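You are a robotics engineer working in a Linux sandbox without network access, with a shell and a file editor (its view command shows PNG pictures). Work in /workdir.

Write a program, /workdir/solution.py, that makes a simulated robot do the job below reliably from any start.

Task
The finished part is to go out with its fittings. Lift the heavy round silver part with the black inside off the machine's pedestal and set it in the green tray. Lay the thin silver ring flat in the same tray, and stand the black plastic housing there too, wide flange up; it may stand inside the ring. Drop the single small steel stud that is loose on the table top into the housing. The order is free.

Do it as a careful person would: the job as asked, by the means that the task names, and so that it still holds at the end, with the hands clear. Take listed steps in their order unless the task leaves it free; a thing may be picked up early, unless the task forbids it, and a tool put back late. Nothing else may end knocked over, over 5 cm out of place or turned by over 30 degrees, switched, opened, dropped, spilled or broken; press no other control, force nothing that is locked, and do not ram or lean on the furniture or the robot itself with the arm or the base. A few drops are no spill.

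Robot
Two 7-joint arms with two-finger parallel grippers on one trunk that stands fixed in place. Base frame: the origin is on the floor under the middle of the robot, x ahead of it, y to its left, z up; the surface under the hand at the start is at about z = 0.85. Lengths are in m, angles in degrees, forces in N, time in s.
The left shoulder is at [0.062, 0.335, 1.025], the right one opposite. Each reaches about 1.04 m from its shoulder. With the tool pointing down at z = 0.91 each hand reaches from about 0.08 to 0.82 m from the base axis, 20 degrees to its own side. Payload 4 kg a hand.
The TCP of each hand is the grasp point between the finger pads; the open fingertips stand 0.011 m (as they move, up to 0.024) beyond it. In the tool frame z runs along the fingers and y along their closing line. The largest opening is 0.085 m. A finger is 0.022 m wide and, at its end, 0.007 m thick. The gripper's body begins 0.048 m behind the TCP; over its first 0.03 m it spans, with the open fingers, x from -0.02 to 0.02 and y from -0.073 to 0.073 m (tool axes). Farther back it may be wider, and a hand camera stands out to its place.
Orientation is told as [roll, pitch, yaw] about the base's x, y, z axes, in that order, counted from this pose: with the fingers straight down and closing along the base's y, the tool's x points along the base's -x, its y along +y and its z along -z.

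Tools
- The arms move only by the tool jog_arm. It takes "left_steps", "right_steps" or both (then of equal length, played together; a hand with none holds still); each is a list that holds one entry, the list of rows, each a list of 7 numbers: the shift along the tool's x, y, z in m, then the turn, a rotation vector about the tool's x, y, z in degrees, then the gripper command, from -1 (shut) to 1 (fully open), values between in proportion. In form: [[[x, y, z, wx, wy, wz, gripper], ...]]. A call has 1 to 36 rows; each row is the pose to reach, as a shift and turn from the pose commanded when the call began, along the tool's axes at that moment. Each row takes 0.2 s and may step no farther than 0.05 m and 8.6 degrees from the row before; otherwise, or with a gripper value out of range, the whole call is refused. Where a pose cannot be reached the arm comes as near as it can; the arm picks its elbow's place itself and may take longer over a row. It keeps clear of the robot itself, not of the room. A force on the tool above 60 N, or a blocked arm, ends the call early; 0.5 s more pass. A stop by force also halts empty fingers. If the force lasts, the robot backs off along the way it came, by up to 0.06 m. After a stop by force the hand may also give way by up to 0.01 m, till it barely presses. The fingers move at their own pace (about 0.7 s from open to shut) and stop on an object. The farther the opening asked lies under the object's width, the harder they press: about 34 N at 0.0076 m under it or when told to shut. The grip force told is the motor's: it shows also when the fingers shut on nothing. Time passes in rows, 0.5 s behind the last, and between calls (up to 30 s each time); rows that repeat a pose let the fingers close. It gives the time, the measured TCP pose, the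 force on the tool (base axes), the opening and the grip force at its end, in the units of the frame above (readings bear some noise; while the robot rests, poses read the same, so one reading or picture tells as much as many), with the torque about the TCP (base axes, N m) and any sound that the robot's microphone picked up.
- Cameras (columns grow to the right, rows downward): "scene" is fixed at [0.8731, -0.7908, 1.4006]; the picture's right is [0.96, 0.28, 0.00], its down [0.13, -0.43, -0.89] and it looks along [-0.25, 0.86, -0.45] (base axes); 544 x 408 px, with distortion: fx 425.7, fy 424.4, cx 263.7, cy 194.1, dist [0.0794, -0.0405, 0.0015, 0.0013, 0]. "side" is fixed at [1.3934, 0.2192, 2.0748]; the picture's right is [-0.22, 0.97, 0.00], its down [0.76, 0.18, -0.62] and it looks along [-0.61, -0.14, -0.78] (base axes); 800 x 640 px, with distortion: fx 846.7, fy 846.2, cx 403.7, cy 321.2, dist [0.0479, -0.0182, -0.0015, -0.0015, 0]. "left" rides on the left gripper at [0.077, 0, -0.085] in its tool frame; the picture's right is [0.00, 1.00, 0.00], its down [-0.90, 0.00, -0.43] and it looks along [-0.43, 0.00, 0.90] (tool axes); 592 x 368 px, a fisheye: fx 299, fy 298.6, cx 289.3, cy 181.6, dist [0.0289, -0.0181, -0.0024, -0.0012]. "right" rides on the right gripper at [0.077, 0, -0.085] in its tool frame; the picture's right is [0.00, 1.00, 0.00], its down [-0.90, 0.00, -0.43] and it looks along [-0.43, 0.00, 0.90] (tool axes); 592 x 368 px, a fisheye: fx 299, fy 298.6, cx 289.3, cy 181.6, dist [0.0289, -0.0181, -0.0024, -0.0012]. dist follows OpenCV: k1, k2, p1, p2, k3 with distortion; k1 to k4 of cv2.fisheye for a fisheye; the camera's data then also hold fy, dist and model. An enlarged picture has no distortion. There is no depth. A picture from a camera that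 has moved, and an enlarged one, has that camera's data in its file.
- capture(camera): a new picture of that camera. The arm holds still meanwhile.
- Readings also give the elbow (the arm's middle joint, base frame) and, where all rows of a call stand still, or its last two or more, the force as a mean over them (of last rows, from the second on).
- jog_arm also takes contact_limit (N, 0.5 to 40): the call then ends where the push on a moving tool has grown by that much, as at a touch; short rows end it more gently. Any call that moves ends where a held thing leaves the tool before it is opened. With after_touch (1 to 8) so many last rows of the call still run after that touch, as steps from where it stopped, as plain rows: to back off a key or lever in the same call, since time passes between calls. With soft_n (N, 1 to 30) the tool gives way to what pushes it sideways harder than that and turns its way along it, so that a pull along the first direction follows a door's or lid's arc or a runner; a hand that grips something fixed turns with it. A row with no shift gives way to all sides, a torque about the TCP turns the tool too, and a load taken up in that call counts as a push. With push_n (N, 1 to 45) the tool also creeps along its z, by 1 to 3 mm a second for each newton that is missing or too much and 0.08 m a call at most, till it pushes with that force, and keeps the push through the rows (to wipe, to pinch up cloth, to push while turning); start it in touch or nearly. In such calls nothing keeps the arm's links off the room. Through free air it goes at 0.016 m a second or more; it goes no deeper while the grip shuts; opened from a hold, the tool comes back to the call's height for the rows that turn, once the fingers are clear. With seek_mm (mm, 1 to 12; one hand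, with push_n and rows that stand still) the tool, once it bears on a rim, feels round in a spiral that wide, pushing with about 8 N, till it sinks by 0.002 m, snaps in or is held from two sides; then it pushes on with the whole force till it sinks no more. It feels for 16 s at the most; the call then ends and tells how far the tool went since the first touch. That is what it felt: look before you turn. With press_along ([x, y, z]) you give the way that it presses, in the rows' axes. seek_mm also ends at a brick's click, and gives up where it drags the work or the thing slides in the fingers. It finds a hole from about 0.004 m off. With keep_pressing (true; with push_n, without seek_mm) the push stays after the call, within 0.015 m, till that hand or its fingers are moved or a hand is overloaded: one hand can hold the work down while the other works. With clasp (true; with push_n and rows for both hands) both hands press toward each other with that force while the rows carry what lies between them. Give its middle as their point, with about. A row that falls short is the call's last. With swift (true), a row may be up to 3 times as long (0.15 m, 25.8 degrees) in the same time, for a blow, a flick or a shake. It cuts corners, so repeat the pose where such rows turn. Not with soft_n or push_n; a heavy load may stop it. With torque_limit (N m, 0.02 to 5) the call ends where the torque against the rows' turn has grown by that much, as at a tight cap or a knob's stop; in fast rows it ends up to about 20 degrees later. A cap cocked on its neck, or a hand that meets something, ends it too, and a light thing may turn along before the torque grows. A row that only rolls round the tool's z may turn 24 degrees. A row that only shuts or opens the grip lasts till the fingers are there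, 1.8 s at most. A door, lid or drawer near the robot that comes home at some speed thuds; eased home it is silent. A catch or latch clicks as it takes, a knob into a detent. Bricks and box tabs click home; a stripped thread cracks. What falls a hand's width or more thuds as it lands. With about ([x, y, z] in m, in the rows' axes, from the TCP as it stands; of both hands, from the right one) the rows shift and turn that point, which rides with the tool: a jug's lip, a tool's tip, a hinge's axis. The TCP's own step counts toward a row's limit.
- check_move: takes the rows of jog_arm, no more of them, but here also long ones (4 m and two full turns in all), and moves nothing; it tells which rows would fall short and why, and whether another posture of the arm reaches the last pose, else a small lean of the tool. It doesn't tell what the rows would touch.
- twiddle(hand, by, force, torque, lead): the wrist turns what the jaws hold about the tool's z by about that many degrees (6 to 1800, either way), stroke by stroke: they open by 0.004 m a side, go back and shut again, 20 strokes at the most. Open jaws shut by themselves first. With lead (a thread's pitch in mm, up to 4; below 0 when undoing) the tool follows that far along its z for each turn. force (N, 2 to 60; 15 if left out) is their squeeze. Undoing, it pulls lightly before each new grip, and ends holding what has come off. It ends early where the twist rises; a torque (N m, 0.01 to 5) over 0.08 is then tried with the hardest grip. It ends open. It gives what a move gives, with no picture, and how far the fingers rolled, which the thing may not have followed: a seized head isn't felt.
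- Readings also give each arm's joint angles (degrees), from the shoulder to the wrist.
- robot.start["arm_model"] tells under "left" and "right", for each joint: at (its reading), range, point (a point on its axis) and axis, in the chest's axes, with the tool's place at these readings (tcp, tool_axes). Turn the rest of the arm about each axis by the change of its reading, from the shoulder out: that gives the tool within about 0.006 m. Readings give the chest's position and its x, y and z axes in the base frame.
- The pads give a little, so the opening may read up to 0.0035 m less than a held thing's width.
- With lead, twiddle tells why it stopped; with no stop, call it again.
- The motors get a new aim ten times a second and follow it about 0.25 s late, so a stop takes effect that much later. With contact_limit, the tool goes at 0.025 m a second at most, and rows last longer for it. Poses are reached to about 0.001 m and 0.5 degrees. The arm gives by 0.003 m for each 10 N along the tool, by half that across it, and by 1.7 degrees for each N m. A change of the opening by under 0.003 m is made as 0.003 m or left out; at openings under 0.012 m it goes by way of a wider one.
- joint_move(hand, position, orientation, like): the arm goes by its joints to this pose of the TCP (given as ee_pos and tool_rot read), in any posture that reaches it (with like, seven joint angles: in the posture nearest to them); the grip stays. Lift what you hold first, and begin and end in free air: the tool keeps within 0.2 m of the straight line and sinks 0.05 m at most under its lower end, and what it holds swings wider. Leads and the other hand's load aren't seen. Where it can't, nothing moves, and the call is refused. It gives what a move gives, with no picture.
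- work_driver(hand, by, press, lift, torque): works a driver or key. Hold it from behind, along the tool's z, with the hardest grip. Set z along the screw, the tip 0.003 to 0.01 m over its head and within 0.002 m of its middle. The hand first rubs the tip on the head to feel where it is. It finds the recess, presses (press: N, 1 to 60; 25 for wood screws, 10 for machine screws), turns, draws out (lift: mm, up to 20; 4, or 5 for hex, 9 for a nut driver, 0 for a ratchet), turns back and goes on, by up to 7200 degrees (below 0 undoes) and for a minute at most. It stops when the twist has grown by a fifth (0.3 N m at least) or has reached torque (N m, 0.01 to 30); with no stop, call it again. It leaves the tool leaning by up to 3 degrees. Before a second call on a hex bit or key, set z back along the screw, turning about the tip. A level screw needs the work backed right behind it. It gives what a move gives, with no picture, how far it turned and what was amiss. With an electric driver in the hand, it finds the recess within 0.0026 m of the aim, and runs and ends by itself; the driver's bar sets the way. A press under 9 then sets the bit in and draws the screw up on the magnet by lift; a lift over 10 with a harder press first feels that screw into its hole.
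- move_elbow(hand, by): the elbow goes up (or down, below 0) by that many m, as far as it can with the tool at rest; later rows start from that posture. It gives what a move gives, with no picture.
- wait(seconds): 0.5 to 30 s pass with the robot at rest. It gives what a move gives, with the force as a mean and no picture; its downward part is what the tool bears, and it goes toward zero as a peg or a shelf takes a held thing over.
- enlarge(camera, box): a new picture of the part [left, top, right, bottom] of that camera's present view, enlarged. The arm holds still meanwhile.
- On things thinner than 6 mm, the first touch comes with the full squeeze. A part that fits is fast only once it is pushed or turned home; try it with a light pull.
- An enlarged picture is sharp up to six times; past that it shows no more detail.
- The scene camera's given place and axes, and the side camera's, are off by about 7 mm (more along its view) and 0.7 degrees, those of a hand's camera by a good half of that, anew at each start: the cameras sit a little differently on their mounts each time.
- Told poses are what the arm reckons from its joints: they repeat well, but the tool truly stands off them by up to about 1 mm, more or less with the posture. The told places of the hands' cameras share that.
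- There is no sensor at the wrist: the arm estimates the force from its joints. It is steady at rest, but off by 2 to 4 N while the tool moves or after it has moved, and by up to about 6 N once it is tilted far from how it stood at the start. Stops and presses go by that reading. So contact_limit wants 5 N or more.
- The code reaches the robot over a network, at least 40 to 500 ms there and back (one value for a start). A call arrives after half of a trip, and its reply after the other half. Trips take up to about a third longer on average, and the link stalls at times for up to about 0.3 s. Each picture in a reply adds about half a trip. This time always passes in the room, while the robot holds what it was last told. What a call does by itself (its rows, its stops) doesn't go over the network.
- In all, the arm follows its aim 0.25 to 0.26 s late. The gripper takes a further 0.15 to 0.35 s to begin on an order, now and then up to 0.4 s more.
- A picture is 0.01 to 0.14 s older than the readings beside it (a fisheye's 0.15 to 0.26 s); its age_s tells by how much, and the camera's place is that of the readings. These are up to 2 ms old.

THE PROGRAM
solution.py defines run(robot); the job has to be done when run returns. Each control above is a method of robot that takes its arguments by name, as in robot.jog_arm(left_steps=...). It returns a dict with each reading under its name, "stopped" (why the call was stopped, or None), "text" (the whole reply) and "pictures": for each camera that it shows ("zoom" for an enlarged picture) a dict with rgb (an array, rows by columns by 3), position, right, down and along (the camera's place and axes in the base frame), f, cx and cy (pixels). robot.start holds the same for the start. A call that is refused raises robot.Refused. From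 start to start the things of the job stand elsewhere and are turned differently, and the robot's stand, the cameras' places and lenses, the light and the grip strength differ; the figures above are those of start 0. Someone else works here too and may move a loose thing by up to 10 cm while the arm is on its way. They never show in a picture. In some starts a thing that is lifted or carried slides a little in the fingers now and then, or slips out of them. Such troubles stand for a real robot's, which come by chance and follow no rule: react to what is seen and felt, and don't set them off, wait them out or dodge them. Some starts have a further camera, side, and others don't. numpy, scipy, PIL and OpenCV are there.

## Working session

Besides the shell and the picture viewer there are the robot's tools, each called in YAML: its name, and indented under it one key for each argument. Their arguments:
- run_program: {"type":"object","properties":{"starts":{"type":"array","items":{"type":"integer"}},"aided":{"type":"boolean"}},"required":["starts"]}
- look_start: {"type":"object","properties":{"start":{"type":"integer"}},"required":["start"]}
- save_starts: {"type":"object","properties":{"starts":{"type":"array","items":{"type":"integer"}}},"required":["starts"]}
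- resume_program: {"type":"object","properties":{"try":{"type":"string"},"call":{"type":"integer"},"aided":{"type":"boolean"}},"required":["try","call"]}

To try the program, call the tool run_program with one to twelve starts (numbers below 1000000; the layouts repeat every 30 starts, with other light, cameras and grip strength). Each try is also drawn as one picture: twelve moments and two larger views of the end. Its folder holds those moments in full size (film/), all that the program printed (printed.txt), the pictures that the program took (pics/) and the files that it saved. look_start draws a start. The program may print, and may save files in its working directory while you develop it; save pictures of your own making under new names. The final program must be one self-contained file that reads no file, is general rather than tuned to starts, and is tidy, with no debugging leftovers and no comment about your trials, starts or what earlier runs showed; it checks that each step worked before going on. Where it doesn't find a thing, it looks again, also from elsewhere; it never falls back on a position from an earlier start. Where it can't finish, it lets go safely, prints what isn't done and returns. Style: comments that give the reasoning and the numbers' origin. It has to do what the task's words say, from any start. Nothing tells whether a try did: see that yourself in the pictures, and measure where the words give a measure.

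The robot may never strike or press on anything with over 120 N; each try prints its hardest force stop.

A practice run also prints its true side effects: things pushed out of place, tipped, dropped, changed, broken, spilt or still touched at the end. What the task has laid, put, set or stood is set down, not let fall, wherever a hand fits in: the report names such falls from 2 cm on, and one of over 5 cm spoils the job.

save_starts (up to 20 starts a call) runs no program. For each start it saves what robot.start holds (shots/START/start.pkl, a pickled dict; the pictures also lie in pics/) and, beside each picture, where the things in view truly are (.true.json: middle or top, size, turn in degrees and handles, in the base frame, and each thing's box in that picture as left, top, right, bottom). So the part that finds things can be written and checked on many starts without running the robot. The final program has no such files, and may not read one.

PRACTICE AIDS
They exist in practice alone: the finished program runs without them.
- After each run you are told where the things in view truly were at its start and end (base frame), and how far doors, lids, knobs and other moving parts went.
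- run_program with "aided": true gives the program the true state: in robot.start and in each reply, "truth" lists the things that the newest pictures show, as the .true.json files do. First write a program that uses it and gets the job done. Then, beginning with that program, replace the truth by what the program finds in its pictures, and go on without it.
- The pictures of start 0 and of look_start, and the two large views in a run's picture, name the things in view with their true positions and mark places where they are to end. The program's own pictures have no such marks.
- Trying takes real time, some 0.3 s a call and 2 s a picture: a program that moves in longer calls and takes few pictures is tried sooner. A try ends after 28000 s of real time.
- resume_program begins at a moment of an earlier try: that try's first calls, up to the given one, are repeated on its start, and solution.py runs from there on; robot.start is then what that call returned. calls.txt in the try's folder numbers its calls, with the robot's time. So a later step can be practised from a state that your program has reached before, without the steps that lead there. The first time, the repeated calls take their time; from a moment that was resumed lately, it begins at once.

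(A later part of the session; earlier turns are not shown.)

run_program:
  starts: [120,121,122,123,124,125,126,127,128,129]

```text
start 120: the program ran to its end; ended at 612 s after 330 calls; force stops 0; side effects: none; picture: runs/061_start120/film.png
truly, at the start (base frame, m): round part middle [0.93, -0.135, 0.992], turned -90.0 degrees; outfeed tray top [0.415, 0.0, 0.854], turned -90.0 degrees; bezel ring middle [0.635, -0.253, 0.865], turned 176.0 degrees; plastic housing middle [0.488, 0.345, 0.9], turned -15.0 degrees; spare stud middle [0.395, -0.335, 0.86], turned -17.0 degrees; outfeed tray middle [0.415, 0.0, 0.862], turned -90.0 degrees
truly, at the end (base frame, m): round part middle [0.411, -0.087, 0.884], turned 18.0 degrees; outfeed tray top [0.415, 0.0, 0.854], turned -90.0 degrees; bezel ring middle [0.417, 0.082, 0.869], turned -140.0 degrees; plastic housing middle [0.408, 0.088, 0.904], turned -13.0 degrees; spare stud middle [0.409, 0.087, 0.868], turned -26.0 degrees
truly, parts that move: first chain link turns from -4 (shut) to 46 (open) degrees: 1.5 at the start, 1.5 to 2.7 on the way, 2.7 at the end; second chain link turns from -4 (shut) to 46 (open) degrees: -1.7 at the start, -4 to -1.7 on the way, -4 at the end; third chain link turns from -4 (shut) to 46 (open) degrees: 44.4 at the start, 44.4 to 45.4 on the way, 45.4 at the end; eighth chain link turns from -4 (shut) to 46 (open) degrees: 0 at the start, 0 to 0 on the way, 0 at the end; ninth chain link turns from -4 (shut) to 46 (open) degrees: 0 at the start, 0 to 0 on the way, 0 at the end; seventh chain link turns from -4 (shut) to 46 (open) degrees: -0 at the start, -0 to -0 on the way, -0 at the end; fourth chain link turns from -4 (shut) to 46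 (open) degrees: 45.6 at the start, 45.6 to 45.6 on the way, 45.6 at the end; tenth chain link turns from -4 (shut) to 46 (open) degrees: 0 at the start, 0 to 0 on the way, 0 at the end

start 121: the program ran to its end; ended at 515 s after 327 calls; force stops 0; side effects: none; picture: runs/061_start121/film.png
truly, at the start (base frame, m): round part middle [0.93, -0.135, 0.992], turned -90.0 degrees; outfeed tray top [0.412, 0.0, 0.854], turned -90.0 degrees; bezel ring middle [0.642, -0.12, 0.865], turned -90.0 degrees; plastic housing middle [0.422, 0.326, 0.9], turned -167.0 degrees; spare stud middle [0.317, -0.261, 0.86], turned -112.0 degrees; outfeed tray middle [0.412, 0.0, 0.862], turned -90.0 degrees
truly, at the end (base frame, m): round part middle [0.409, -0.085, 0.884], turned 20.0 degrees; outfeed tray top [0.412, 0.0, 0.854], turned -90.0 degrees; bezel ring middle [0.409, 0.084, 0.869], turned 19.0 degrees; plastic housing middle [0.419, 0.087, 0.904], turned -167.0 degrees; spare stud middle [0.415, 0.09, 0.868], turned -126.0 degrees
truly, parts that move: first chain link turns from -4 (shut) to 46 (open) degrees: 1.5 at the start, 1.5 to 2.7 on the way, 2.7 at the end; second chain link turns from -4 (shut) to 46 (open) degrees: -1.7 at the start, -4 to -1.7 on the way, -4 at the end; third chain link turns from -4 (shut) to 46 (open) degrees: 44.4 at the start, 44.4 to 45.5 on the way, 45.5 at the end; eighth chain link turns from -4 (shut) to 46 (open) degrees: 0 at the start, 0 to 0 on the way, 0 at the end; ninth chain link turns from -4 (shut) to 46 (open) degrees: 0 at the start, 0 to 0 on the way, 0 at the end; seventh chain link turns from -4 (shut) to 46 (open) degrees: -0 at the start, -0 to -0 on the way, -0 at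 the end; fourth chain link turns from -4 (shut) to 46 (open) degrees: 45.6 at the start, 45.6 to 45.6 on the way, 45.6 at the end; tenth chain link turns from -4 (shut) to 46 (open) degrees: 0 at the start, 0 to 0 on the way, 0 at the end

start 122: the program ran to its end; ended at 653 s after 352 calls; force stops 0; side effects: none; picture: runs/061_start122/film.png
truly, at the start (base frame, m): round part middle [0.93, -0.085, 0.992], turned -90.0 degrees; outfeed tray top [0.421, 0.05, 0.854], turned -90.0 degrees; bezel ring middle [0.645, -0.162, 0.865], turned -83.0 degrees; plastic housing middle [0.307, 0.354, 0.9], turned 88.0 degrees; spare stud middle [0.294, -0.398, 0.86], turned -142.0 degrees; outfeed tray middle [0.421, 0.05, 0.862], turned -90.0 degrees
truly, at the end (base frame, m): round part middle [0.418, -0.039, 0.884], turned 18.0 degrees; outfeed tray top [0.421, 0.05, 0.854], turned -90.0 degrees; bezel ring middle [0.419, 0.133, 0.869], turned 19.0 degrees; plastic housing middle [0.415, 0.133, 0.904], turned 21.0 degrees; spare stud middle [0.418, 0.135, 0.868], turned 174.0 degrees
truly, parts that move: first chain link turns from -4 (shut) to 46 (open) degrees: 1.5 at the start, 1.5 to 2.7 on the way, 2.7 at the end; second chain link turns from -4 (shut) to 46 (open) degrees: -1.7 at the start, -4 to -1.7 on the way, -4 at the end; third chain link turns from -4 (shut) to 46 (open) degrees: 44.4 at the start, 44.4 to 45.4 on the way, 45.4 at the end; eighth chain link turns from -4 (shut) to 46 (open) degrees: 0 at the start, 0 to 0 on the way, 0 at the end; ninth chain link turns from -4 (shut) to 46 (open) degrees: 0 at the start, 0 to 0 on the way, 0 at the end; seventh chain link turns from -4 (shut) to 46 (open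) degrees: -0 at the start, -0 to -0 on the way, -0 at the end; tenth chain link turns from -4 (shut) to 46 (open) degrees: 0 at the start, 0 to 0 on the way, 0 at the end; fourth chain link turns from -4 (shut) to 46 (open) degrees: 45.6 at the start, 45.6 to 45.6 on the way, 45.6 at the end

start 123: the program ran to its end; ended at 552 s after 346 calls; force stops 0; side effects: none; picture: runs/061_start123/film.png
truly, at the start (base frame, m): round part middle [0.93, -0.185, 0.992], turned -90.0 degrees; outfeed tray top [0.419, -0.05, 0.854], turned -90.0 degrees; bezel ring middle [0.642, -0.152, 0.865], turned 92.0 degrees; plastic housing middle [0.374, 0.299, 0.9], turned -13.0 degrees; spare stud middle [0.312, -0.412, 0.86], turned 13.0 degrees; outfeed tray middle [0.419, -0.05, 0.862], turned -90.0 degrees
truly, at the end (base frame, m): round part middle [0.414, -0.139, 0.884], turned 18.0 degrees; outfeed tray top [0.419, -0.05, 0.854], turned -90.0 degrees; bezel ring middle [0.418, 0.032, 0.869], turned 110.0 degrees; plastic housing middle [0.411, 0.039, 0.904], turned -12.0 degrees; spare stud middle [0.414, 0.038, 0.868], turned 18.0 degrees
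truly, parts that move: first chain link turns from -4 (shut) to 46 (open) degrees: 1.5 at the start, 1.5 to 2.7 on the way, 2.7 at the end; second chain link turns from -4 (shut) to 46 (open) degrees: -1.7 at the start, -4 to -1.7 on the way, -4 at the end; third chain link turns from -4 (shut) to 46 (open) degrees: 44.4 at the start, 44.4 to 45.4 on the way, 45.4 at the end; fourth chain link turns from -4 (shut) to 46 (open) degrees: 45.6 at the start, 45.6 to 45.6 on the way, 45.6 at the end; eighth chain link turns from -4 (shut) to 46 (open) degrees: 0 at the start, 0 to 0 on the way, 0 at the end; seventh chain link turns from -4 (shut) to 46 (open) degrees: -0 at the start, -0 to -0 on the way, -0 at the end; ninth chain link turns from -4 (shut) to 46 (open) degrees: 0 at the start, 0 to 0 on the way, 0 at the end; sixth chain link turns from -4 (shut) to 46 (open) degrees: 44.5 at the start, 44.5 to 44.7 on the way, 44.7 at the end

start 124: the program ran to its end; ended at 487 s after 260 calls; force stops 0; side effects: none; picture: runs/061_start124/film.png
truly, at the start (base frame, m): round part middle [0.93, -0.135, 0.992], turned -90.0 degrees; outfeed tray top [0.408, 0.0, 0.854], turned -90.0 degrees; bezel ring middle [0.647, -0.072, 0.865], turned -7.0 degrees; plastic housing middle [0.345, 0.314, 0.9], turned -172.0 degrees; spare stud middle [0.3, -0.283, 0.86], turned 157.0 degrees; outfeed tray middle [0.408, 0.0, 0.862], turned -90.0 degrees
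truly, at the end (base frame, m): round part middle [0.405, -0.089, 0.884], turned 21.0 degrees; outfeed tray top [0.408, 0.0, 0.854], turned -90.0 degrees; bezel ring middle [0.647, -0.072, 0.865], turned -7.0 degrees; plastic housing middle [0.416, 0.088, 0.904], turned -172.0 degrees; spare stud middle [0.416, 0.105, 0.864], turned 164.0 degrees
truly, parts that move: first chain link turns from -4 (shut) to 46 (open) degrees: 1.5 at the start, 1.5 to 2.7 on the way, 2.7 at the end; second chain link turns from -4 (shut) to 46 (open) degrees: -1.7 at the start, -4 to -1.7 on the way, -4 at the end; third chain link turns from -4 (shut) to 46 (open) degrees: 44.4 at the start, 44.4 to 45.5 on the way, 45.5 at the end; eighth chain link turns from -4 (shut) to 46 (open) degrees: 0 at the start, 0 to 0 on the way, 0 at the end; ninth chain link turns from -4 (shut) to 46 (open) degrees: 0 at the start, 0 to 0 on the way, 0 at the end; seventh chain link turns from -4 (shut) to 46 (open) degrees: -0 at the start, -0 to -0 on the way, -0 at the end; fourth chain link turns from -4 (shut) to 46 (open) degrees: 45.6 at the start, 45.6 to 45.6 on the way, 45.6 at the end; tenth chain link turns from -4 (shut) to 46 (open) degrees: 0 at the start, 0 to 0 on the way, 0 at the end
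Not done, laying the ring: the ring lies round hoses that go into the table, and cannot be taken without undoing them.

start 125: the program ran to its end; ended at 571 s after 360 calls; force stops 0; side effects: none; picture: runs/061_start125/film.png
truly, at the start (base frame, m): round part middle [0.93, -0.135, 0.992], turned -90.0 degrees; outfeed tray top [0.399, 0.0, 0.854], turned -90.0 degrees; bezel ring middle [0.628, -0.25, 0.865], turned 175.0 degrees; plastic housing middle [0.368, 0.355, 0.9], turned -86.0 degrees; spare stud middle [0.276, -0.227, 0.86], turned -45.0 degrees; outfeed tray middle [0.399, 0.0, 0.862], turned -90.0 degrees
truly, at the end (base frame, m): round part middle [0.396, -0.086, 0.884], turned 24.0 degrees; outfeed tray top [0.399, 0.0, 0.854], turned -90.0 degrees; bezel ring middle [0.402, 0.081, 0.869], turned -140.0 degrees; plastic housing middle [0.4, 0.094, 0.904], turned -83.0 degrees; spare stud middle [0.399, 0.091, 0.868], turned -73.0 degrees
truly, parts that move: first chain link turns from -4 (shut) to 46 (open) degrees: 1.5 at the start, 1.5 to 2.7 on the way, 2.7 at the end; second chain link turns from -4 (shut) to 46 (open) degrees: -1.7 at the start, -4 to -1.7 on the way, -4 at the end; third chain link turns from -4 (shut) to 46 (open) degrees: 44.4 at the start, 44.4 to 45.6 on the way, 45.6 at the end; eighth chain link turns from -4 (shut) to 46 (open) degrees: 0 at the start, 0 to 0 on the way, 0 at the end; ninth chain link turns from -4 (shut) to 46 (open) degrees: 0 at the start, 0 to 0 on the way, 0 at the end; seventh chain link turns from -4 (shut) to 46 (open) degrees: -0 at the start, -0 to -0 on the way, -0 at the end; fourth chain link turns from -4 (shut) to 46 (open) degrees: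 45.6 at the start, 45.6 to 45.6 on the way, 45.6 at the end; tenth chain link turns from -4 (shut) to 46 (open) degrees: 0 at the start, 0 to 0 on the way, 0 at the end

start 126: the program ran to its end; ended at 558 s after 374 calls; force stops 0; side effects: none; picture: runs/061_start126/film.png
truly, at the start (base frame, m): round part middle [0.93, -0.085, 0.992], turned -90.0 degrees; outfeed tray top [0.408, 0.05, 0.854], turned -90.0 degrees; bezel ring middle [0.638, -0.07, 0.865], turned -90.0 degrees; plastic housing middle [0.432, 0.37, 0.9], turned 178.0 degrees; spare stud middle [0.433, -0.328, 0.86], turned 56.0 degrees; outfeed tray middle [0.408, 0.05, 0.862], turned -90.0 degrees
truly, at the end (base frame, m): round part middle [0.405, -0.041, 0.884], turned 22.0 degrees; outfeed tray top [0.408, 0.05, 0.854], turned -90.0 degrees; bezel ring middle [0.41, 0.133, 0.869], turned -56.0 degrees; plastic housing middle [0.416, 0.137, 0.904], turned 177.0 degrees; spare stud middle [0.411, 0.138, 0.868], turned -31.0 degrees; outfeed tray middle [0.408, 0.05, 0.862], turned -90.0 degrees
truly, parts that move: first chain link turns from -4 (shut) to 46 (open) degrees: 1.5 at the start, 1.5 to 2.7 on the way, 2.7 at the end; second chain link turns from -4 (shut) to 46 (open) degrees: -1.7 at the start, -4 to -1.7 on the way, -4 at the end; third chain link turns from -4 (shut) to 46 (open) degrees: 44.4 at the start, 44.4 to 45.5 on the way, 45.5 at the end; eighth chain link turns from -4 (shut) to 46 (open) degrees: 0 at the start, 0 to 0 on the way, 0 at the end; ninth chain link turns from -4 (shut) to 46 (open) degrees: 0 at the start, 0 to 0 on the way, 0 at the end; seventh chain link turns from -4 (shut) to 46 (open) degrees: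 -0 at the start, -0 to -0 on the way, -0 at the end; tenth chain link turns from -4 (shut) to 46 (open) degrees: 0 at the start, 0 to 0 on the way, 0 at the end; fourth chain link turns from -4 (shut) to 46 (open) degrees: 45.6 at the start, 45.6 to 45.6 on the way, 45.6 at the end

start 127: the program ran to its end; ended at 675 s after 351 calls; force stops 0; side effects: none; picture: runs/061_start127/film.png
truly, at the start (base frame, m): round part middle [0.93, -0.135, 0.992], turned -90.0 degrees; outfeed tray top [0.309, 0.0, 0.854], turned -90.0 degrees; bezel ring middle [0.548, -0.103, 0.865], turned 6.0 degrees; plastic housing middle [0.346, 0.309, 0.9], turned -167.0 degrees; spare stud middle [0.397, -0.49, 0.86], turned 109.0 degrees; outfeed tray middle [0.309, 0.0, 0.862], turned -90.0 degrees
truly, at the end (base frame, m): round part middle [0.306, -0.089, 0.884], turned 52.0 degrees; outfeed tray top [0.309, 0.0, 0.854], turned -90.0 degrees; bezel ring middle [0.307, 0.083, 0.869], turned 20.0 degrees; plastic housing middle [0.315, 0.088, 0.904], turned -167.0 degrees; spare stud middle [0.308, 0.08, 0.864], turned 111.0 degrees
truly, parts that move: first chain link turns from -4 (shut) to 46 (open) degrees: 1.5 at the start, 1.5 to 2.7 on the way, 2.7 at the end; second chain link turns from -4 (shut) to 46 (open) degrees: -1.7 at the start, -4 to -1.7 on the way, -4 at the end; third chain link turns from -4 (shut) to 46 (open) degrees: 44.4 at the start, 44.4 to 45.5 on the way, 45.5 at the end; eighth chain link turns from -4 (shut) to 46 (open) degrees: 0 at the start, 0 to 0 on the way, 0 at the end; ninth chain link turns from -4 (shut) to 46 (open) degrees: 0 at the start, 0 to 0 on the way, 0 at the end; fourth chain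 link turns from -4 (shut) to 46 (open) degrees: 45.6 at the start, 45.6 to 45.6 on the way, 45.6 at the end; seventh chain link turns from -4 (shut) to 46 (open) degrees: -0 at the start, -0 to -0 on the way, -0 at the end; eleventh chain link turns from -4 (shut) to 46 (open) degrees: -0 at the start, -0 to -0 on the way, -0 at the end

start 128: the program ran to its end; ended at 513 s after 346 calls; force stops 0; side effects: none; picture: runs/061_start128/film.png
truly, at the start (base frame, m): round part middle [0.93, -0.134, 0.992], turned -90.0 degrees; outfeed tray top [0.406, 0.0, 0.854], turned -90.0 degrees; bezel ring middle [0.636, -0.12, 0.865], turned -90.0 degrees; plastic housing middle [0.38, 0.316, 0.9], turned 10.0 degrees; spare stud middle [0.316, -0.383, 0.86], turned -43.0 degrees; outfeed tray middle [0.406, 0.0, 0.862], turned -90.0 degrees
truly, at the end (base frame, m): round part middle [0.406, -0.085, 0.884], turned 21.0 degrees; outfeed tray top [0.406, 0.0, 0.854], turned -90.0 degrees; bezel ring middle [0.404, 0.084, 0.869], turned 20.0 degrees; plastic housing middle [0.401, 0.086, 0.904], turned 12.0 degrees; spare stud middle [0.403, 0.086, 0.868], turned -65.0 degrees
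truly, parts that move: first chain link turns from -4 (shut) to 46 (open) degrees: 1.5 at the start, 1.5 to 2.7 on the way, 2.7 at the end; second chain link turns from -4 (shut) to 46 (open) degrees: -1.7 at the start, -4 to -1.7 on the way, -4 at the end; third chain link turns from -4 (shut) to 46 (open) degrees: 44.4 at the start, 44.4 to 45.5 on the way, 45.5 at the end; eighth chain link turns from -4 (shut) to 46 (open) degrees: 0 at the start, 0 to 0 on the way, 0 at the end; ninth chain link turns from -4 (shut) to 46 (open) degrees: 0 at the start, 0 to 0 on the way, 0 at the end; fourth chain link turns from -4 (shut) to 46 (open) degrees: 45.6 at the start, 45.6 to 45.6 on the way, 45.6 at the end; seventh chain link turns from -4 (shut) to 46 (open) degrees: -0 at the start, -0 to -0 on the way, -0 at the end; tenth chain link turns from -4 (shut) to 46 (open) degrees: 0 at the start, 0 to 0 on the way, 0 at the end

start 129: the program ran to its end; ended at 672 s after 350 calls; force stops 0; side effects: none; picture: runs/061_start129/film.png
truly, at the start (base frame, m): round part middle [0.93, -0.184, 0.992], turned -90.0 degrees; outfeed tray top [0.429, -0.05, 0.854], turned -90.0 degrees; bezel ring middle [0.646, -0.256, 0.865], turned 93.0 degrees; plastic housing middle [0.428, 0.232, 0.9], turned 174.0 degrees; spare stud middle [0.309, -0.321, 0.86], turned 0.0 degrees; outfeed tray middle [0.429, -0.05, 0.862], turned -90.0 degrees
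truly, at the end (base frame, m): round part middle [0.429, -0.139, 0.884], turned -46.0 degrees; outfeed tray top [0.429, -0.05, 0.854], turned -90.0 degrees; bezel ring middle [0.429, 0.033, 0.869], turned 110.0 degrees; plastic housing middle [0.437, 0.035, 0.904], turned 173.0 degrees; spare stud middle [0.433, 0.038, 0.868], turned 27.0 degrees
truly, parts that move: first chain link turns from -4 (shut) to 46 (open) degrees: 1.5 at the start, 1.5 to 2.7 on the way, 2.7 at the end; second chain link turns from -4 (shut) to 46 (open) degrees: -1.7 at the start, -4 to -1.7 on the way, -4 at the end; third chain link turns from -4 (shut) to 46 (open) degrees: 44.4 at the start, 44.4 to 45.5 on the way, 45.5 at the end; fourth chain link turns from -4 (shut) to 46 (open) degrees: 45.6 at the start, 45.6 to 45.6 on the way, 45.6 at the end; eighth chain link turns from -4 (shut) to 46 (open) degrees: 0 at the start, 0 to 0 on the way, 0 at the end; seventh chain link turns from -4 (shut) to 46 (open) degrees: -0 at the start, -0 to -0 on the way, -0 at the end; ninth chain link turns from -4 (shut) to 46 (open) degrees: 0 at the start, 0 to 0 on the way, 0 at the end; sixth chain link turns from -4 (shut) to 46 (open) degrees: 44.5 at the start, 44.5 to 44.7 on the way, 44.6 at the end
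```

```bash
cd /workdir && ls runs/061_start120/film | head -20; head -12 runs/061_start120/calls.txt | cut -c1-220; for s in runs/061_*; do echo "$s $(grep -ciE 'left the|thud|slip' $s/calls.txt) $(cat $s/printed.txt)"; done
cat > ends.py <<'E'
import sys,glob
from PIL import Image, ImageDraw
fs=sorted(glob.glob(f'runs/{sys.argv[1]}_*/film.png'))
W,H=400,300
im=Image.new('RGB',(W*4,H*((len(fs)+3)//4)))
for i,f in enumerate(fs):
    g=sorted(glob.glob(f[:-4]+'/*scene*'))or sorted(glob.glob(f[:-4]+'/*'))
    p=Image.open(g[-1]).convert('RGB'); w,h=p.size
    p=p.crop((int(w*.1),int(h*.25),int(w*.7),int(h*.85))).resize((W,H),Image.LANCZOS)
    ImageDraw.Draw(p).text((3,3),f.split('/')[1],fill='yellow'); im.paste(p,(W*(i%4),H*(i//4)))
im.save('m.png')
E
python3 ends.py 061
```

```text
00_0s.png
01_23s.png
02_50s.png
03_93s.png
04_117s.png
05_147s.png
06_182s.png
07_237s.png
08_296s.png
09_413s.png
10_510s.png
11_612s.png
1 3.1 s jog_arm
2 4.3 s joint_move
3 6.2 s jog_arm
4 7.5 s wait
5 7.8 s capture
6 10.3 s jog_arm
7 11.6 s wait
8 12.0 s capture
9 15.6 s jog_arm
10 16.6 s jog_arm
11 18.0 s wait
12 18.3 s capture
runs/061_start120 0 
runs/061_start121 0 
runs/061_start122 0 
runs/061_start123 0 
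runs/061_start124 0 Not done, laying the ring: the ring lies round hoses that go into the table, and cannot be taken without undoing them.
runs/061_start125 0 
runs/061_start126 0 
runs/061_start127 0 
runs/061_start128 0 
runs/061_start129 0 
```

View /workdir/m.png

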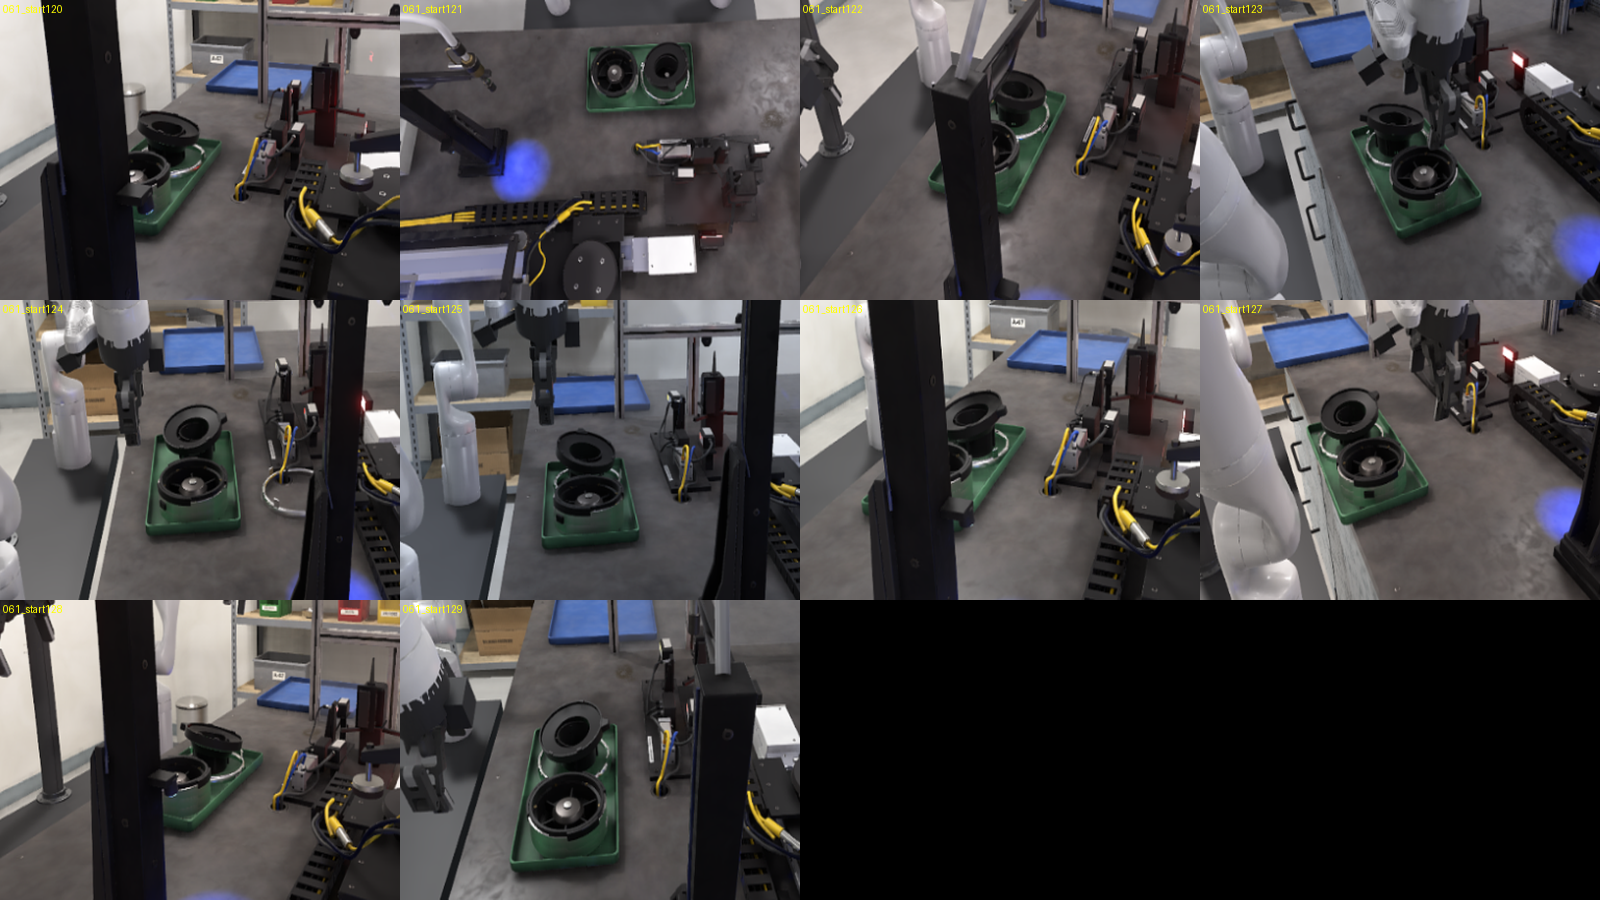

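run_program:
  starts: [130,131,132,133,134,135,136,137,138,139]

```text
start 130: the program ran to its end; ended at 607 s after 410 calls; force stops 0; side effects: none; picture: runs/062_start130/film.png
truly, at the start (base frame, m): round part middle [0.98, -0.085, 0.992], turned -90.0 degrees; outfeed tray top [0.359, 0.05, 0.854], turned -90.0 degrees; bezel ring middle [0.627, -0.115, 0.865], turned -6.0 degrees; plastic housing middle [0.387, 0.376, 0.9], turned 178.0 degrees; spare stud middle [0.543, -0.351, 0.86], turned -24.0 degrees; outfeed tray middle [0.359, 0.05, 0.862], turned -90.0 degrees
truly, at the end (base frame, m): round part middle [0.357, -0.039, 0.884], turned -2.0 degrees; outfeed tray top [0.359, 0.05, 0.854], turned -90.0 degrees; bezel ring middle [0.359, 0.133, 0.869], turned 20.0 degrees; plastic housing middle [0.366, 0.137, 0.904], turned 177.0 degrees; spare stud middle [0.362, 0.138, 0.868], turned -18.0 degrees; outfeed tray middle [0.359, 0.05, 0.862], turned -90.0 degrees
truly, parts that move: first chain link turns from -4 (shut) to 46 (open) degrees: 1.5 at the start, 1.5 to 2.7 on the way, 2.7 at the end; second chain link turns from -4 (shut) to 46 (open) degrees: -1.7 at the start, -4 to -1.7 on the way, -4 at the end; third chain link turns from -4 (shut) to 46 (open) degrees: 44.4 at the start, 44.4 to 45.5 on the way, 45.4 at the end; fourth chain link turns from -4 (shut) to 46 (open) degrees: 45.6 at the start, 45.6 to 45.6 on the way, 45.6 at the end; last chain link turns from -4 (shut) to 46 (open) degrees: -0 at the start, -0 to -0 on the way, -0 at the end; twelfth chain link turns from -4 (shut) to 46 (open) degrees: -0 at the start, -0 to -0 on the way, -0 at the end; eleventh chain link turns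 from -4 (shut) to 46 (open) degrees: -0 at the start, -0 to -0 on the way, -0 at the end; tenth chain link turns from -4 (shut) to 46 (open) degrees: 0 at the start, 0 to 0 on the way, 0 at the end

start 131: the program ran to its end; ended at 546 s after 335 calls; force stops 0; side effects: none; picture: runs/062_start131/film.png
truly, at the start (base frame, m): round part middle [0.93, -0.134, 0.992], turned -90.0 degrees; outfeed tray top [0.344, 0.0, 0.854], turned -90.0 degrees; bezel ring middle [0.599, -0.228, 0.865], turned -88.0 degrees; plastic housing middle [0.476, 0.289, 0.9], turned 171.0 degrees; spare stud middle [0.421, -0.49, 0.86], turned 159.0 degrees; outfeed tray middle [0.344, 0.0, 0.862], turned -90.0 degrees
truly, at the end (base frame, m): round part middle [0.343, -0.093, 0.884], turned 42.0 degrees; outfeed tray top [0.344, 0.0, 0.854], turned -90.0 degrees; bezel ring middle [0.342, 0.084, 0.869], turned 20.0 degrees; plastic housing middle [0.352, 0.085, 0.904], turned 173.0 degrees; spare stud middle [0.349, 0.085, 0.868], turned 171.0 degrees
truly, parts that move: first chain link turns from -4 (shut) to 46 (open) degrees: 1.5 at the start, 1.5 to 2.7 on the way, 2.7 at the end; second chain link turns from -4 (shut) to 46 (open) degrees: -1.7 at the start, -4 to -1.7 on the way, -4 at the end; third chain link turns from -4 (shut) to 46 (open) degrees: 44.4 at the start, 44.4 to 45.5 on the way, 45.5 at the end; eighth chain link turns from -4 (shut) to 46 (open) degrees: 0 at the start, 0 to 0 on the way, 0 at the end; ninth chain link turns from -4 (shut) to 46 (open) degrees: 0 at the start, 0 to 0 on the way, 0 at the end; seventh chain link turns from -4 (shut) to 46 (open) degrees: -0 at the start, -0 to -0 on the way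, -0 at the end; fourth chain link turns from -4 (shut) to 46 (open) degrees: 45.6 at the start, 45.6 to 45.6 on the way, 45.6 at the end; tenth chain link turns from -4 (shut) to 46 (open) degrees: 0 at the start, 0 to 0 on the way, 0 at the end

start 132: the program ran to its end; ended at 431 s after 245 calls; force stops 0; side effects: none; picture: runs/062_start132/film.png
truly, at the start (base frame, m): round part middle [0.93, -0.135, 0.992], turned -90.0 degrees; outfeed tray top [0.404, 0.0, 0.854], turned -90.0 degrees; bezel ring middle [0.633, -0.071, 0.865], turned -84.0 degrees; plastic housing middle [0.407, 0.308, 0.9], turned -103.0 degrees; spare stud middle [0.306, -0.285, 0.86], turned 99.0 degrees; outfeed tray middle [0.404, 0.0, 0.862], turned -90.0 degrees
truly, at the end (base frame, m): round part middle [0.401, -0.086, 0.884], turned 23.0 degrees; outfeed tray top [0.404, 0.0, 0.854], turned -90.0 degrees; bezel ring middle [0.633, -0.071, 0.865], turned -84.0 degrees; plastic housing middle [0.408, 0.094, 0.904], turned -103.0 degrees; spare stud middle [0.402, 0.095, 0.864], turned 34.0 degrees
truly, parts that move: first chain link turns from -4 (shut) to 46 (open) degrees: 1.5 at the start, 1.5 to 2.7 on the way, 2.7 at the end; second chain link turns from -4 (shut) to 46 (open) degrees: -1.7 at the start, -4 to -1.7 on the way, -4 at the end; third chain link turns from -4 (shut) to 46 (open) degrees: 44.4 at the start, 44.4 to 45.5 on the way, 45.5 at the end; eighth chain link turns from -4 (shut) to 46 (open) degrees: 0 at the start, 0 to 0 on the way, 0 at the end; ninth chain link turns from -4 (shut) to 46 (open) degrees: 0 at the start, 0 to 0 on the way, 0 at the end; fourth chain link turns from -4 (shut) to 46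 (open) degrees: 45.6 at the start, 45.6 to 45.6 on the way, 45.6 at the end; seventh chain link turns from -4 (shut) to 46 (open) degrees: -0 at the start, -0 to -0 on the way, -0 at the end; tenth chain link turns from -4 (shut) to 46 (open) degrees: 0 at the start, 0 to 0 on the way, 0 at the end
Not done, laying the ring: the ring lies round hoses that go into the table, and cannot be taken without undoing them.

start 133: the program ran to its end; ended at 589 s after 330 calls; force stops 0; side effects: none; picture: runs/062_start133/film.png
truly, at the start (base frame, m): round part middle [0.93, -0.135, 0.992], turned -90.0 degrees; outfeed tray top [0.415, 0.0, 0.854], turned -90.0 degrees; bezel ring middle [0.64, -0.248, 0.865], turned 175.0 degrees; plastic housing middle [0.402, 0.308, 0.9], turned 174.0 degrees; spare stud middle [0.417, -0.207, 0.86], turned 104.0 degrees; outfeed tray middle [0.415, 0.0, 0.862], turned -90.0 degrees
truly, at the end (base frame, m): round part middle [0.412, -0.09, 0.884], turned 19.0 degrees; outfeed tray top [0.415, 0.0, 0.854], turned -90.0 degrees; bezel ring middle [0.417, 0.081, 0.869], turned -140.0 degrees; plastic housing middle [0.422, 0.085, 0.904], turned 172.0 degrees; spare stud middle [0.419, 0.088, 0.868], turned 88.0 degrees
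truly, parts that move: first chain link turns from -4 (shut) to 46 (open) degrees: 1.5 at the start, 1.5 to 2.7 on the way, 2.7 at the end; second chain link turns from -4 (shut) to 46 (open) degrees: -1.7 at the start, -4 to -1.7 on the way, -4 at the end; third chain link turns from -4 (shut) to 46 (open) degrees: 44.4 at the start, 44.4 to 45.4 on the way, 45.4 at the end; eighth chain link turns from -4 (shut) to 46 (open) degrees: 0 at the start, 0 to 0 on the way, 0 at the end; ninth chain link turns from -4 (shut) to 46 (open) degrees: 0 at the start, 0 to 0 on the way, 0 at the end; seventh chain link turns from -4 (shut) to 46 (open) degrees: -0 at the start, -0 to -0 on the way, -0 at the end; fourth chain link turns from -4 (shut) to 46 (open) degrees: 45.6 at the start, 45.6 to 45.6 on the way, 45.6 at the end; tenth chain link turns from -4 (shut) to 46 (open) degrees: 0 at the start, 0 to 0 on the way, 0 at the end

start 134: the program ran to its end; ended at 490 s after 334 calls; force stops 0; side effects: none; picture: runs/062_start134/film.png
truly, at the start (base frame, m): round part middle [0.93, -0.085, 0.992], turned -90.0 degrees; outfeed tray top [0.343, 0.05, 0.854], turned -90.0 degrees; bezel ring middle [0.557, -0.223, 0.865], turned 91.0 degrees; plastic housing middle [0.399, 0.364, 0.9], turned -5.0 degrees; spare stud middle [0.274, -0.347, 0.86], turned 30.0 degrees; outfeed tray middle [0.343, 0.05, 0.862], turned -90.0 degrees
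truly, at the end (base frame, m): round part middle [0.341, -0.041, 0.884], turned 40.0 degrees; outfeed tray top [0.343, 0.05, 0.854], turned -90.0 degrees; bezel ring middle [0.342, 0.133, 0.869], turned 110.0 degrees; plastic housing middle [0.337, 0.137, 0.904], turned -3.0 degrees; spare stud middle [0.339, 0.135, 0.868], turned 20.0 degrees; outfeed tray middle [0.343, 0.05, 0.862], turned -90.0 degrees
truly, parts that move: first chain link turns from -4 (shut) to 46 (open) degrees: 1.5 at the start, 1.5 to 2.7 on the way, 2.7 at the end; second chain link turns from -4 (shut) to 46 (open) degrees: -1.7 at the start, -4 to -1.7 on the way, -4 at the end; third chain link turns from -4 (shut) to 46 (open) degrees: 44.4 at the start, 44.4 to 45.4 on the way, 45.4 at the end; ninth chain link turns from -4 (shut) to 46 (open) degrees: 0 at the start, 0 to 0 on the way, 0 at the end; eighth chain link turns from -4 (shut) to 46 (open) degrees: 0 at the start, 0 to 0 on the way, 0 at the end; tenth chain link turns from -4 (shut) to 46 (open) degrees: 0 at the start, 0 to 0 on the way, 0 at the end; seventh chain link turns from -4 (shut) to 46 (open) degrees: -0 at the start, -0 to -0 on the way, -0 at the end; fourth chain link turns from -4 (shut) to 46 (open) degrees: 45.6 at the start, 45.6 to 45.6 on the way, 45.6 at the end

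start 135: the program ran to its end; ended at 668 s after 449 calls; force stops 0; side effects: none; picture: runs/062_start135/film.png
truly, at the start (base frame, m): round part middle [0.93, -0.085, 0.992], turned -90.0 degrees; outfeed tray top [0.322, 0.05, 0.854], turned -90.0 degrees; bezel ring middle [0.641, -0.11, 0.865], turned 95.0 degrees; plastic housing middle [0.415, 0.375, 0.9], turned -2.0 degrees; spare stud middle [0.26, -0.361, 0.86], turned 136.0 degrees; outfeed tray middle [0.322, 0.05, 0.862], turned -90.0 degrees
truly, at the end (base frame, m): round part middle [0.317, -0.038, 0.884], turned -5.0 degrees; outfeed tray top [0.322, 0.05, 0.854], turned -90.0 degrees; bezel ring middle [0.321, 0.134, 0.869], turned 111.0 degrees; plastic housing middle [0.315, 0.138, 0.904], turned -3.0 degrees; spare stud middle [0.316, 0.137, 0.868], turned 111.0 degrees; outfeed tray middle [0.322, 0.05, 0.862], turned -90.0 degrees
truly, parts that move: first chain link turns from -4 (shut) to 46 (open) degrees: 1.5 at the start, 1.5 to 2.7 on the way, 2.7 at the end; second chain link turns from -4 (shut) to 46 (open) degrees: -1.7 at the start, -4 to -1.7 on the way, -4 at the end; third chain link turns from -4 (shut) to 46 (open) degrees: 44.4 at the start, 44.4 to 45.5 on the way, 45.5 at the end; ninth chain link turns from -4 (shut) to 46 (open) degrees: 0 at the start, 0 to 0 on the way, 0 at the end; eighth chain link turns from -4 (shut) to 46 (open) degrees: 0 at the start, 0 to 0 on the way, 0 at the end; tenth chain link turns from -4 (shut) to 46 (open) degrees: 0 at the start, 0 to 0 on the way, 0 at the end; seventh chain link turns from -4 (shut) to 46 (open) degrees: -0 at the start, -0 to -0 on the way, -0 at the end; fourth chain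 link turns from -4 (shut) to 46 (open) degrees: 45.6 at the start, 45.6 to 45.6 on the way, 45.6 at the end

start 136: the program ran to its end; ended at 706 s after 457 calls; force stops 0; side effects: none; picture: runs/062_start136/film.png
truly, at the start (base frame, m): round part middle [0.93, -0.135, 0.992], turned -90.0 degrees; outfeed tray top [0.325, 0.0, 0.854], turned -90.0 degrees; bezel ring middle [0.605, -0.215, 0.865], turned 7.0 degrees; plastic housing middle [0.308, 0.34, 0.9], turned 80.0 degrees; spare stud middle [0.273, -0.352, 0.86], turned 50.0 degrees; outfeed tray middle [0.325, 0.0, 0.862], turned -90.0 degrees
truly, at the end (base frame, m): round part middle [0.323, -0.089, 0.884], turned 47.0 degrees; outfeed tray top [0.325, 0.0, 0.854], turned -90.0 degrees; bezel ring middle [0.324, 0.084, 0.869], turned 20.0 degrees; plastic housing middle [0.318, 0.084, 0.904], turned 23.0 degrees; spare stud middle [0.32, 0.085, 0.868], turned 55.0 degrees
truly, parts that move: first chain link turns from -4 (shut) to 46 (open) degrees: 1.5 at the start, 1.5 to 2.7 on the way, 2.7 at the end; second chain link turns from -4 (shut) to 46 (open) degrees: -1.7 at the start, -4 to -1.7 on the way, -4 at the end; third chain link turns from -4 (shut) to 46 (open) degrees: 44.4 at the start, 44.4 to 45.5 on the way, 45.5 at the end; eighth chain link turns from -4 (shut) to 46 (open) degrees: 0 at the start, 0 to 0 on the way, 0 at the end; ninth chain link turns from -4 (shut) to 46 (open) degrees: 0 at the start, 0 to 0 on the way, 0 at the end; fourth chain link turns from -4 (shut) to 46 (open) degrees: 45.6 at the start, 45.6 to 45.6 on the way, 45.6 at the end; seventh chain link turns from -4 (shut) to 46 (open) degrees: -0 at the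 start, -0 to -0 on the way, -0 at the end; tenth chain link turns from -4 (shut) to 46 (open) degrees: 0 at the start, 0 to 0 on the way, -0 at the end

start 137: the program ran to its end; ended at 627 s after 353 calls; force stops 0; side effects: round part tipped; round part was dropped, not set down; round part was let fall 11 cm into its place; picture: runs/062_start137/film.png
truly, at the start (base frame, m): round part middle [0.93, -0.135, 0.992], turned -90.0 degrees; outfeed tray top [0.331, 0.0, 0.854], turned -90.0 degrees; bezel ring middle [0.577, -0.275, 0.865], turned -94.0 degrees; plastic housing middle [0.361, 0.355, 0.9], turned 84.0 degrees; spare stud middle [0.447, -0.246, 0.86], turned 122.0 degrees; outfeed tray middle [0.331, 0.0, 0.862], turned -90.0 degrees
truly, at the end (base frame, m): round part middle [0.65, -0.14, 0.924], turned -77.0 degrees; outfeed tray top [0.331, 0.0, 0.854], turned -90.0 degrees; bezel ring middle [0.329, 0.083, 0.869], turned 19.0 degrees; plastic housing middle [0.324, 0.085, 0.904], turned 21.0 degrees; spare stud middle [0.324, 0.092, 0.864], turned 159.0 degrees
truly, parts that move: first chain link turns from -4 (shut) to 46 (open) degrees: 1.5 at the start, 1.5 to 2.7 on the way, 2.7 at the end; second chain link turns from -4 (shut) to 46 (open) degrees: -1.7 at the start, -4 to -1.7 on the way, -4 at the end; third chain link turns from -4 (shut) to 46 (open) degrees: 44.4 at the start, 44.4 to 45.5 on the way, 45.5 at the end; eighth chain link turns from -4 (shut) to 46 (open) degrees: 0 at the start, 0 to 0 on the way, 0 at the end; ninth chain link turns from -4 (shut) to 46 (open) degrees: 0 at the start, 0 to 0 on the way, 0 at the end; fourth chain link turns from -4 (shut) to 46 (open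) degrees: 45.6 at the start, 45.6 to 45.6 on the way, 45.6 at the end; seventh chain link turns from -4 (shut) to 46 (open) degrees: -0 at the start, -0 to -0 on the way, -0 at the end; tenth chain link turns from -4 (shut) to 46 (open) degrees: 0 at the start, 0 to 0 on the way, -0 at the end
Not done, setting the part: the round part was not found.

start 138: the program ran to its end; ended at 567 s after 289 calls; force stops 0; side effects: none; picture: runs/062_start138/film.png
truly, at the start (base frame, m): round part middle [0.98, -0.085, 0.992], turned -90.0 degrees; outfeed tray top [0.42, 0.099, 0.854], turned -90.0 degrees; bezel ring middle [0.65, -0.021, 0.865], turned -90.0 degrees; plastic housing middle [0.39, 0.407, 0.9], turned 105.0 degrees; spare stud middle [0.544, -0.188, 0.86], turned 77.0 degrees; outfeed tray middle [0.42, 0.099, 0.862], turned -90.0 degrees
truly, at the end (base frame, m): round part middle [0.417, 0.008, 0.884], turned 19.0 degrees; outfeed tray top [0.42, 0.099, 0.854], turned -90.0 degrees; bezel ring middle [0.65, -0.021, 0.865], turned -90.0 degrees; plastic housing middle [0.415, 0.182, 0.904], turned 21.0 degrees; spare stud middle [0.416, 0.184, 0.868], turned 92.0 degrees; outfeed tray middle [0.42, 0.099, 0.862], turned -90.0 degrees
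truly, parts that move: first chain link turns from -4 (shut) to 46 (open) degrees: 1.5 at the start, 1.5 to 2.7 on the way, 2.7 at the end; second chain link turns from -4 (shut) to 46 (open) degrees: -1.7 at the start, -4 to -1.7 on the way, -4 at the end; third chain link turns from -4 (shut) to 46 (open) degrees: 44.4 at the start, 44.4 to 45.5 on the way, 45.4 at the end; fourth chain link turns from -4 (shut) to 46 (open) degrees: 45.6 at the start, 45.6 to 45.6 on the way, 45.6 at the end; seventh chain link turns from -4 (shut) to 46 (open) degrees: -0 at the start, -0 to -0 on the way, -0 at the end; fifth chain link turns from -4 (shut) to 46 (open) degrees: 45.6 at the start, 45.6 to 45.6 on the way, 45.6 at the end; sixth chain link turns from -4 (shut) to 46 (open) degrees: 44.5 at the start, 44.5 to 44.7 on the way, 44.7 at the end; eighth chain link turns from -4 (shut) to 46 (open) degrees: 0 at the start, 0 to 0 on the way, 0 at the end
Not done, laying the ring: the ring lies round hoses that go into the table, and cannot be taken without undoing them.

start 139: the program ran to its end; ended at 475 s after 246 calls; force stops 0; side effects: none; picture: runs/062_start139/film.png
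truly, at the start (base frame, m): round part middle [0.98, -0.134, 0.992], turned -90.0 degrees; outfeed tray top [0.372, 0.0, 0.854], turned -90.0 degrees; bezel ring middle [0.673, -0.077, 0.865], turned 6.0 degrees; plastic housing middle [0.412, 0.279, 0.9], turned 172.0 degrees; spare stud middle [0.507, -0.242, 0.86], turned 99.0 degrees; outfeed tray middle [0.372, 0.0, 0.862], turned -90.0 degrees
truly, at the end (base frame, m): round part middle [0.37, -0.088, 0.884], turned 32.0 degrees; outfeed tray top [0.372, 0.0, 0.854], turned -90.0 degrees; bezel ring middle [0.673, -0.077, 0.865], turned 6.0 degrees; plastic housing middle [0.379, 0.084, 0.904], turned 173.0 degrees; spare stud middle [0.375, 0.087, 0.868], turned 78.0 degrees
truly, parts that move: first chain link turns from -4 (shut) to 46 (open) degrees: 1.5 at the start, 1.5 to 2.7 on the way, 2.7 at the end; second chain link turns from -4 (shut) to 46 (open) degrees: -1.7 at the start, -4 to -1.7 on the way, -4 at the end; third chain link turns from -4 (shut) to 46 (open) degrees: 44.4 at the start, 44.4 to 45.4 on the way, 45.4 at the end; eighth chain link turns from -4 (shut) to 46 (open) degrees: 0 at the start, 0 to 0 on the way, 0 at the end; ninth chain link turns from -4 (shut) to 46 (open) degrees: 0 at the start, 0 to 0 on the way, 0 at the end; seventh chain link turns from -4 (shut) to 46 (open) degrees: -0 at the start, -0 to -0 on the way, -0 at the end; tenth chain link turns from -4 (shut) to 46 (open) degrees: 0 at the start, 0 to 0 on the way, 0 at the end; fourth chain link turns from -4 (shut) to 46 (open) degrees: 45.6 at the start, 45.6 to 45.6 on the way, 45.6 at the end
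Not done, laying the ring: the ring lies round hoses that go into the table, and cannot be taken without undoing them.
```

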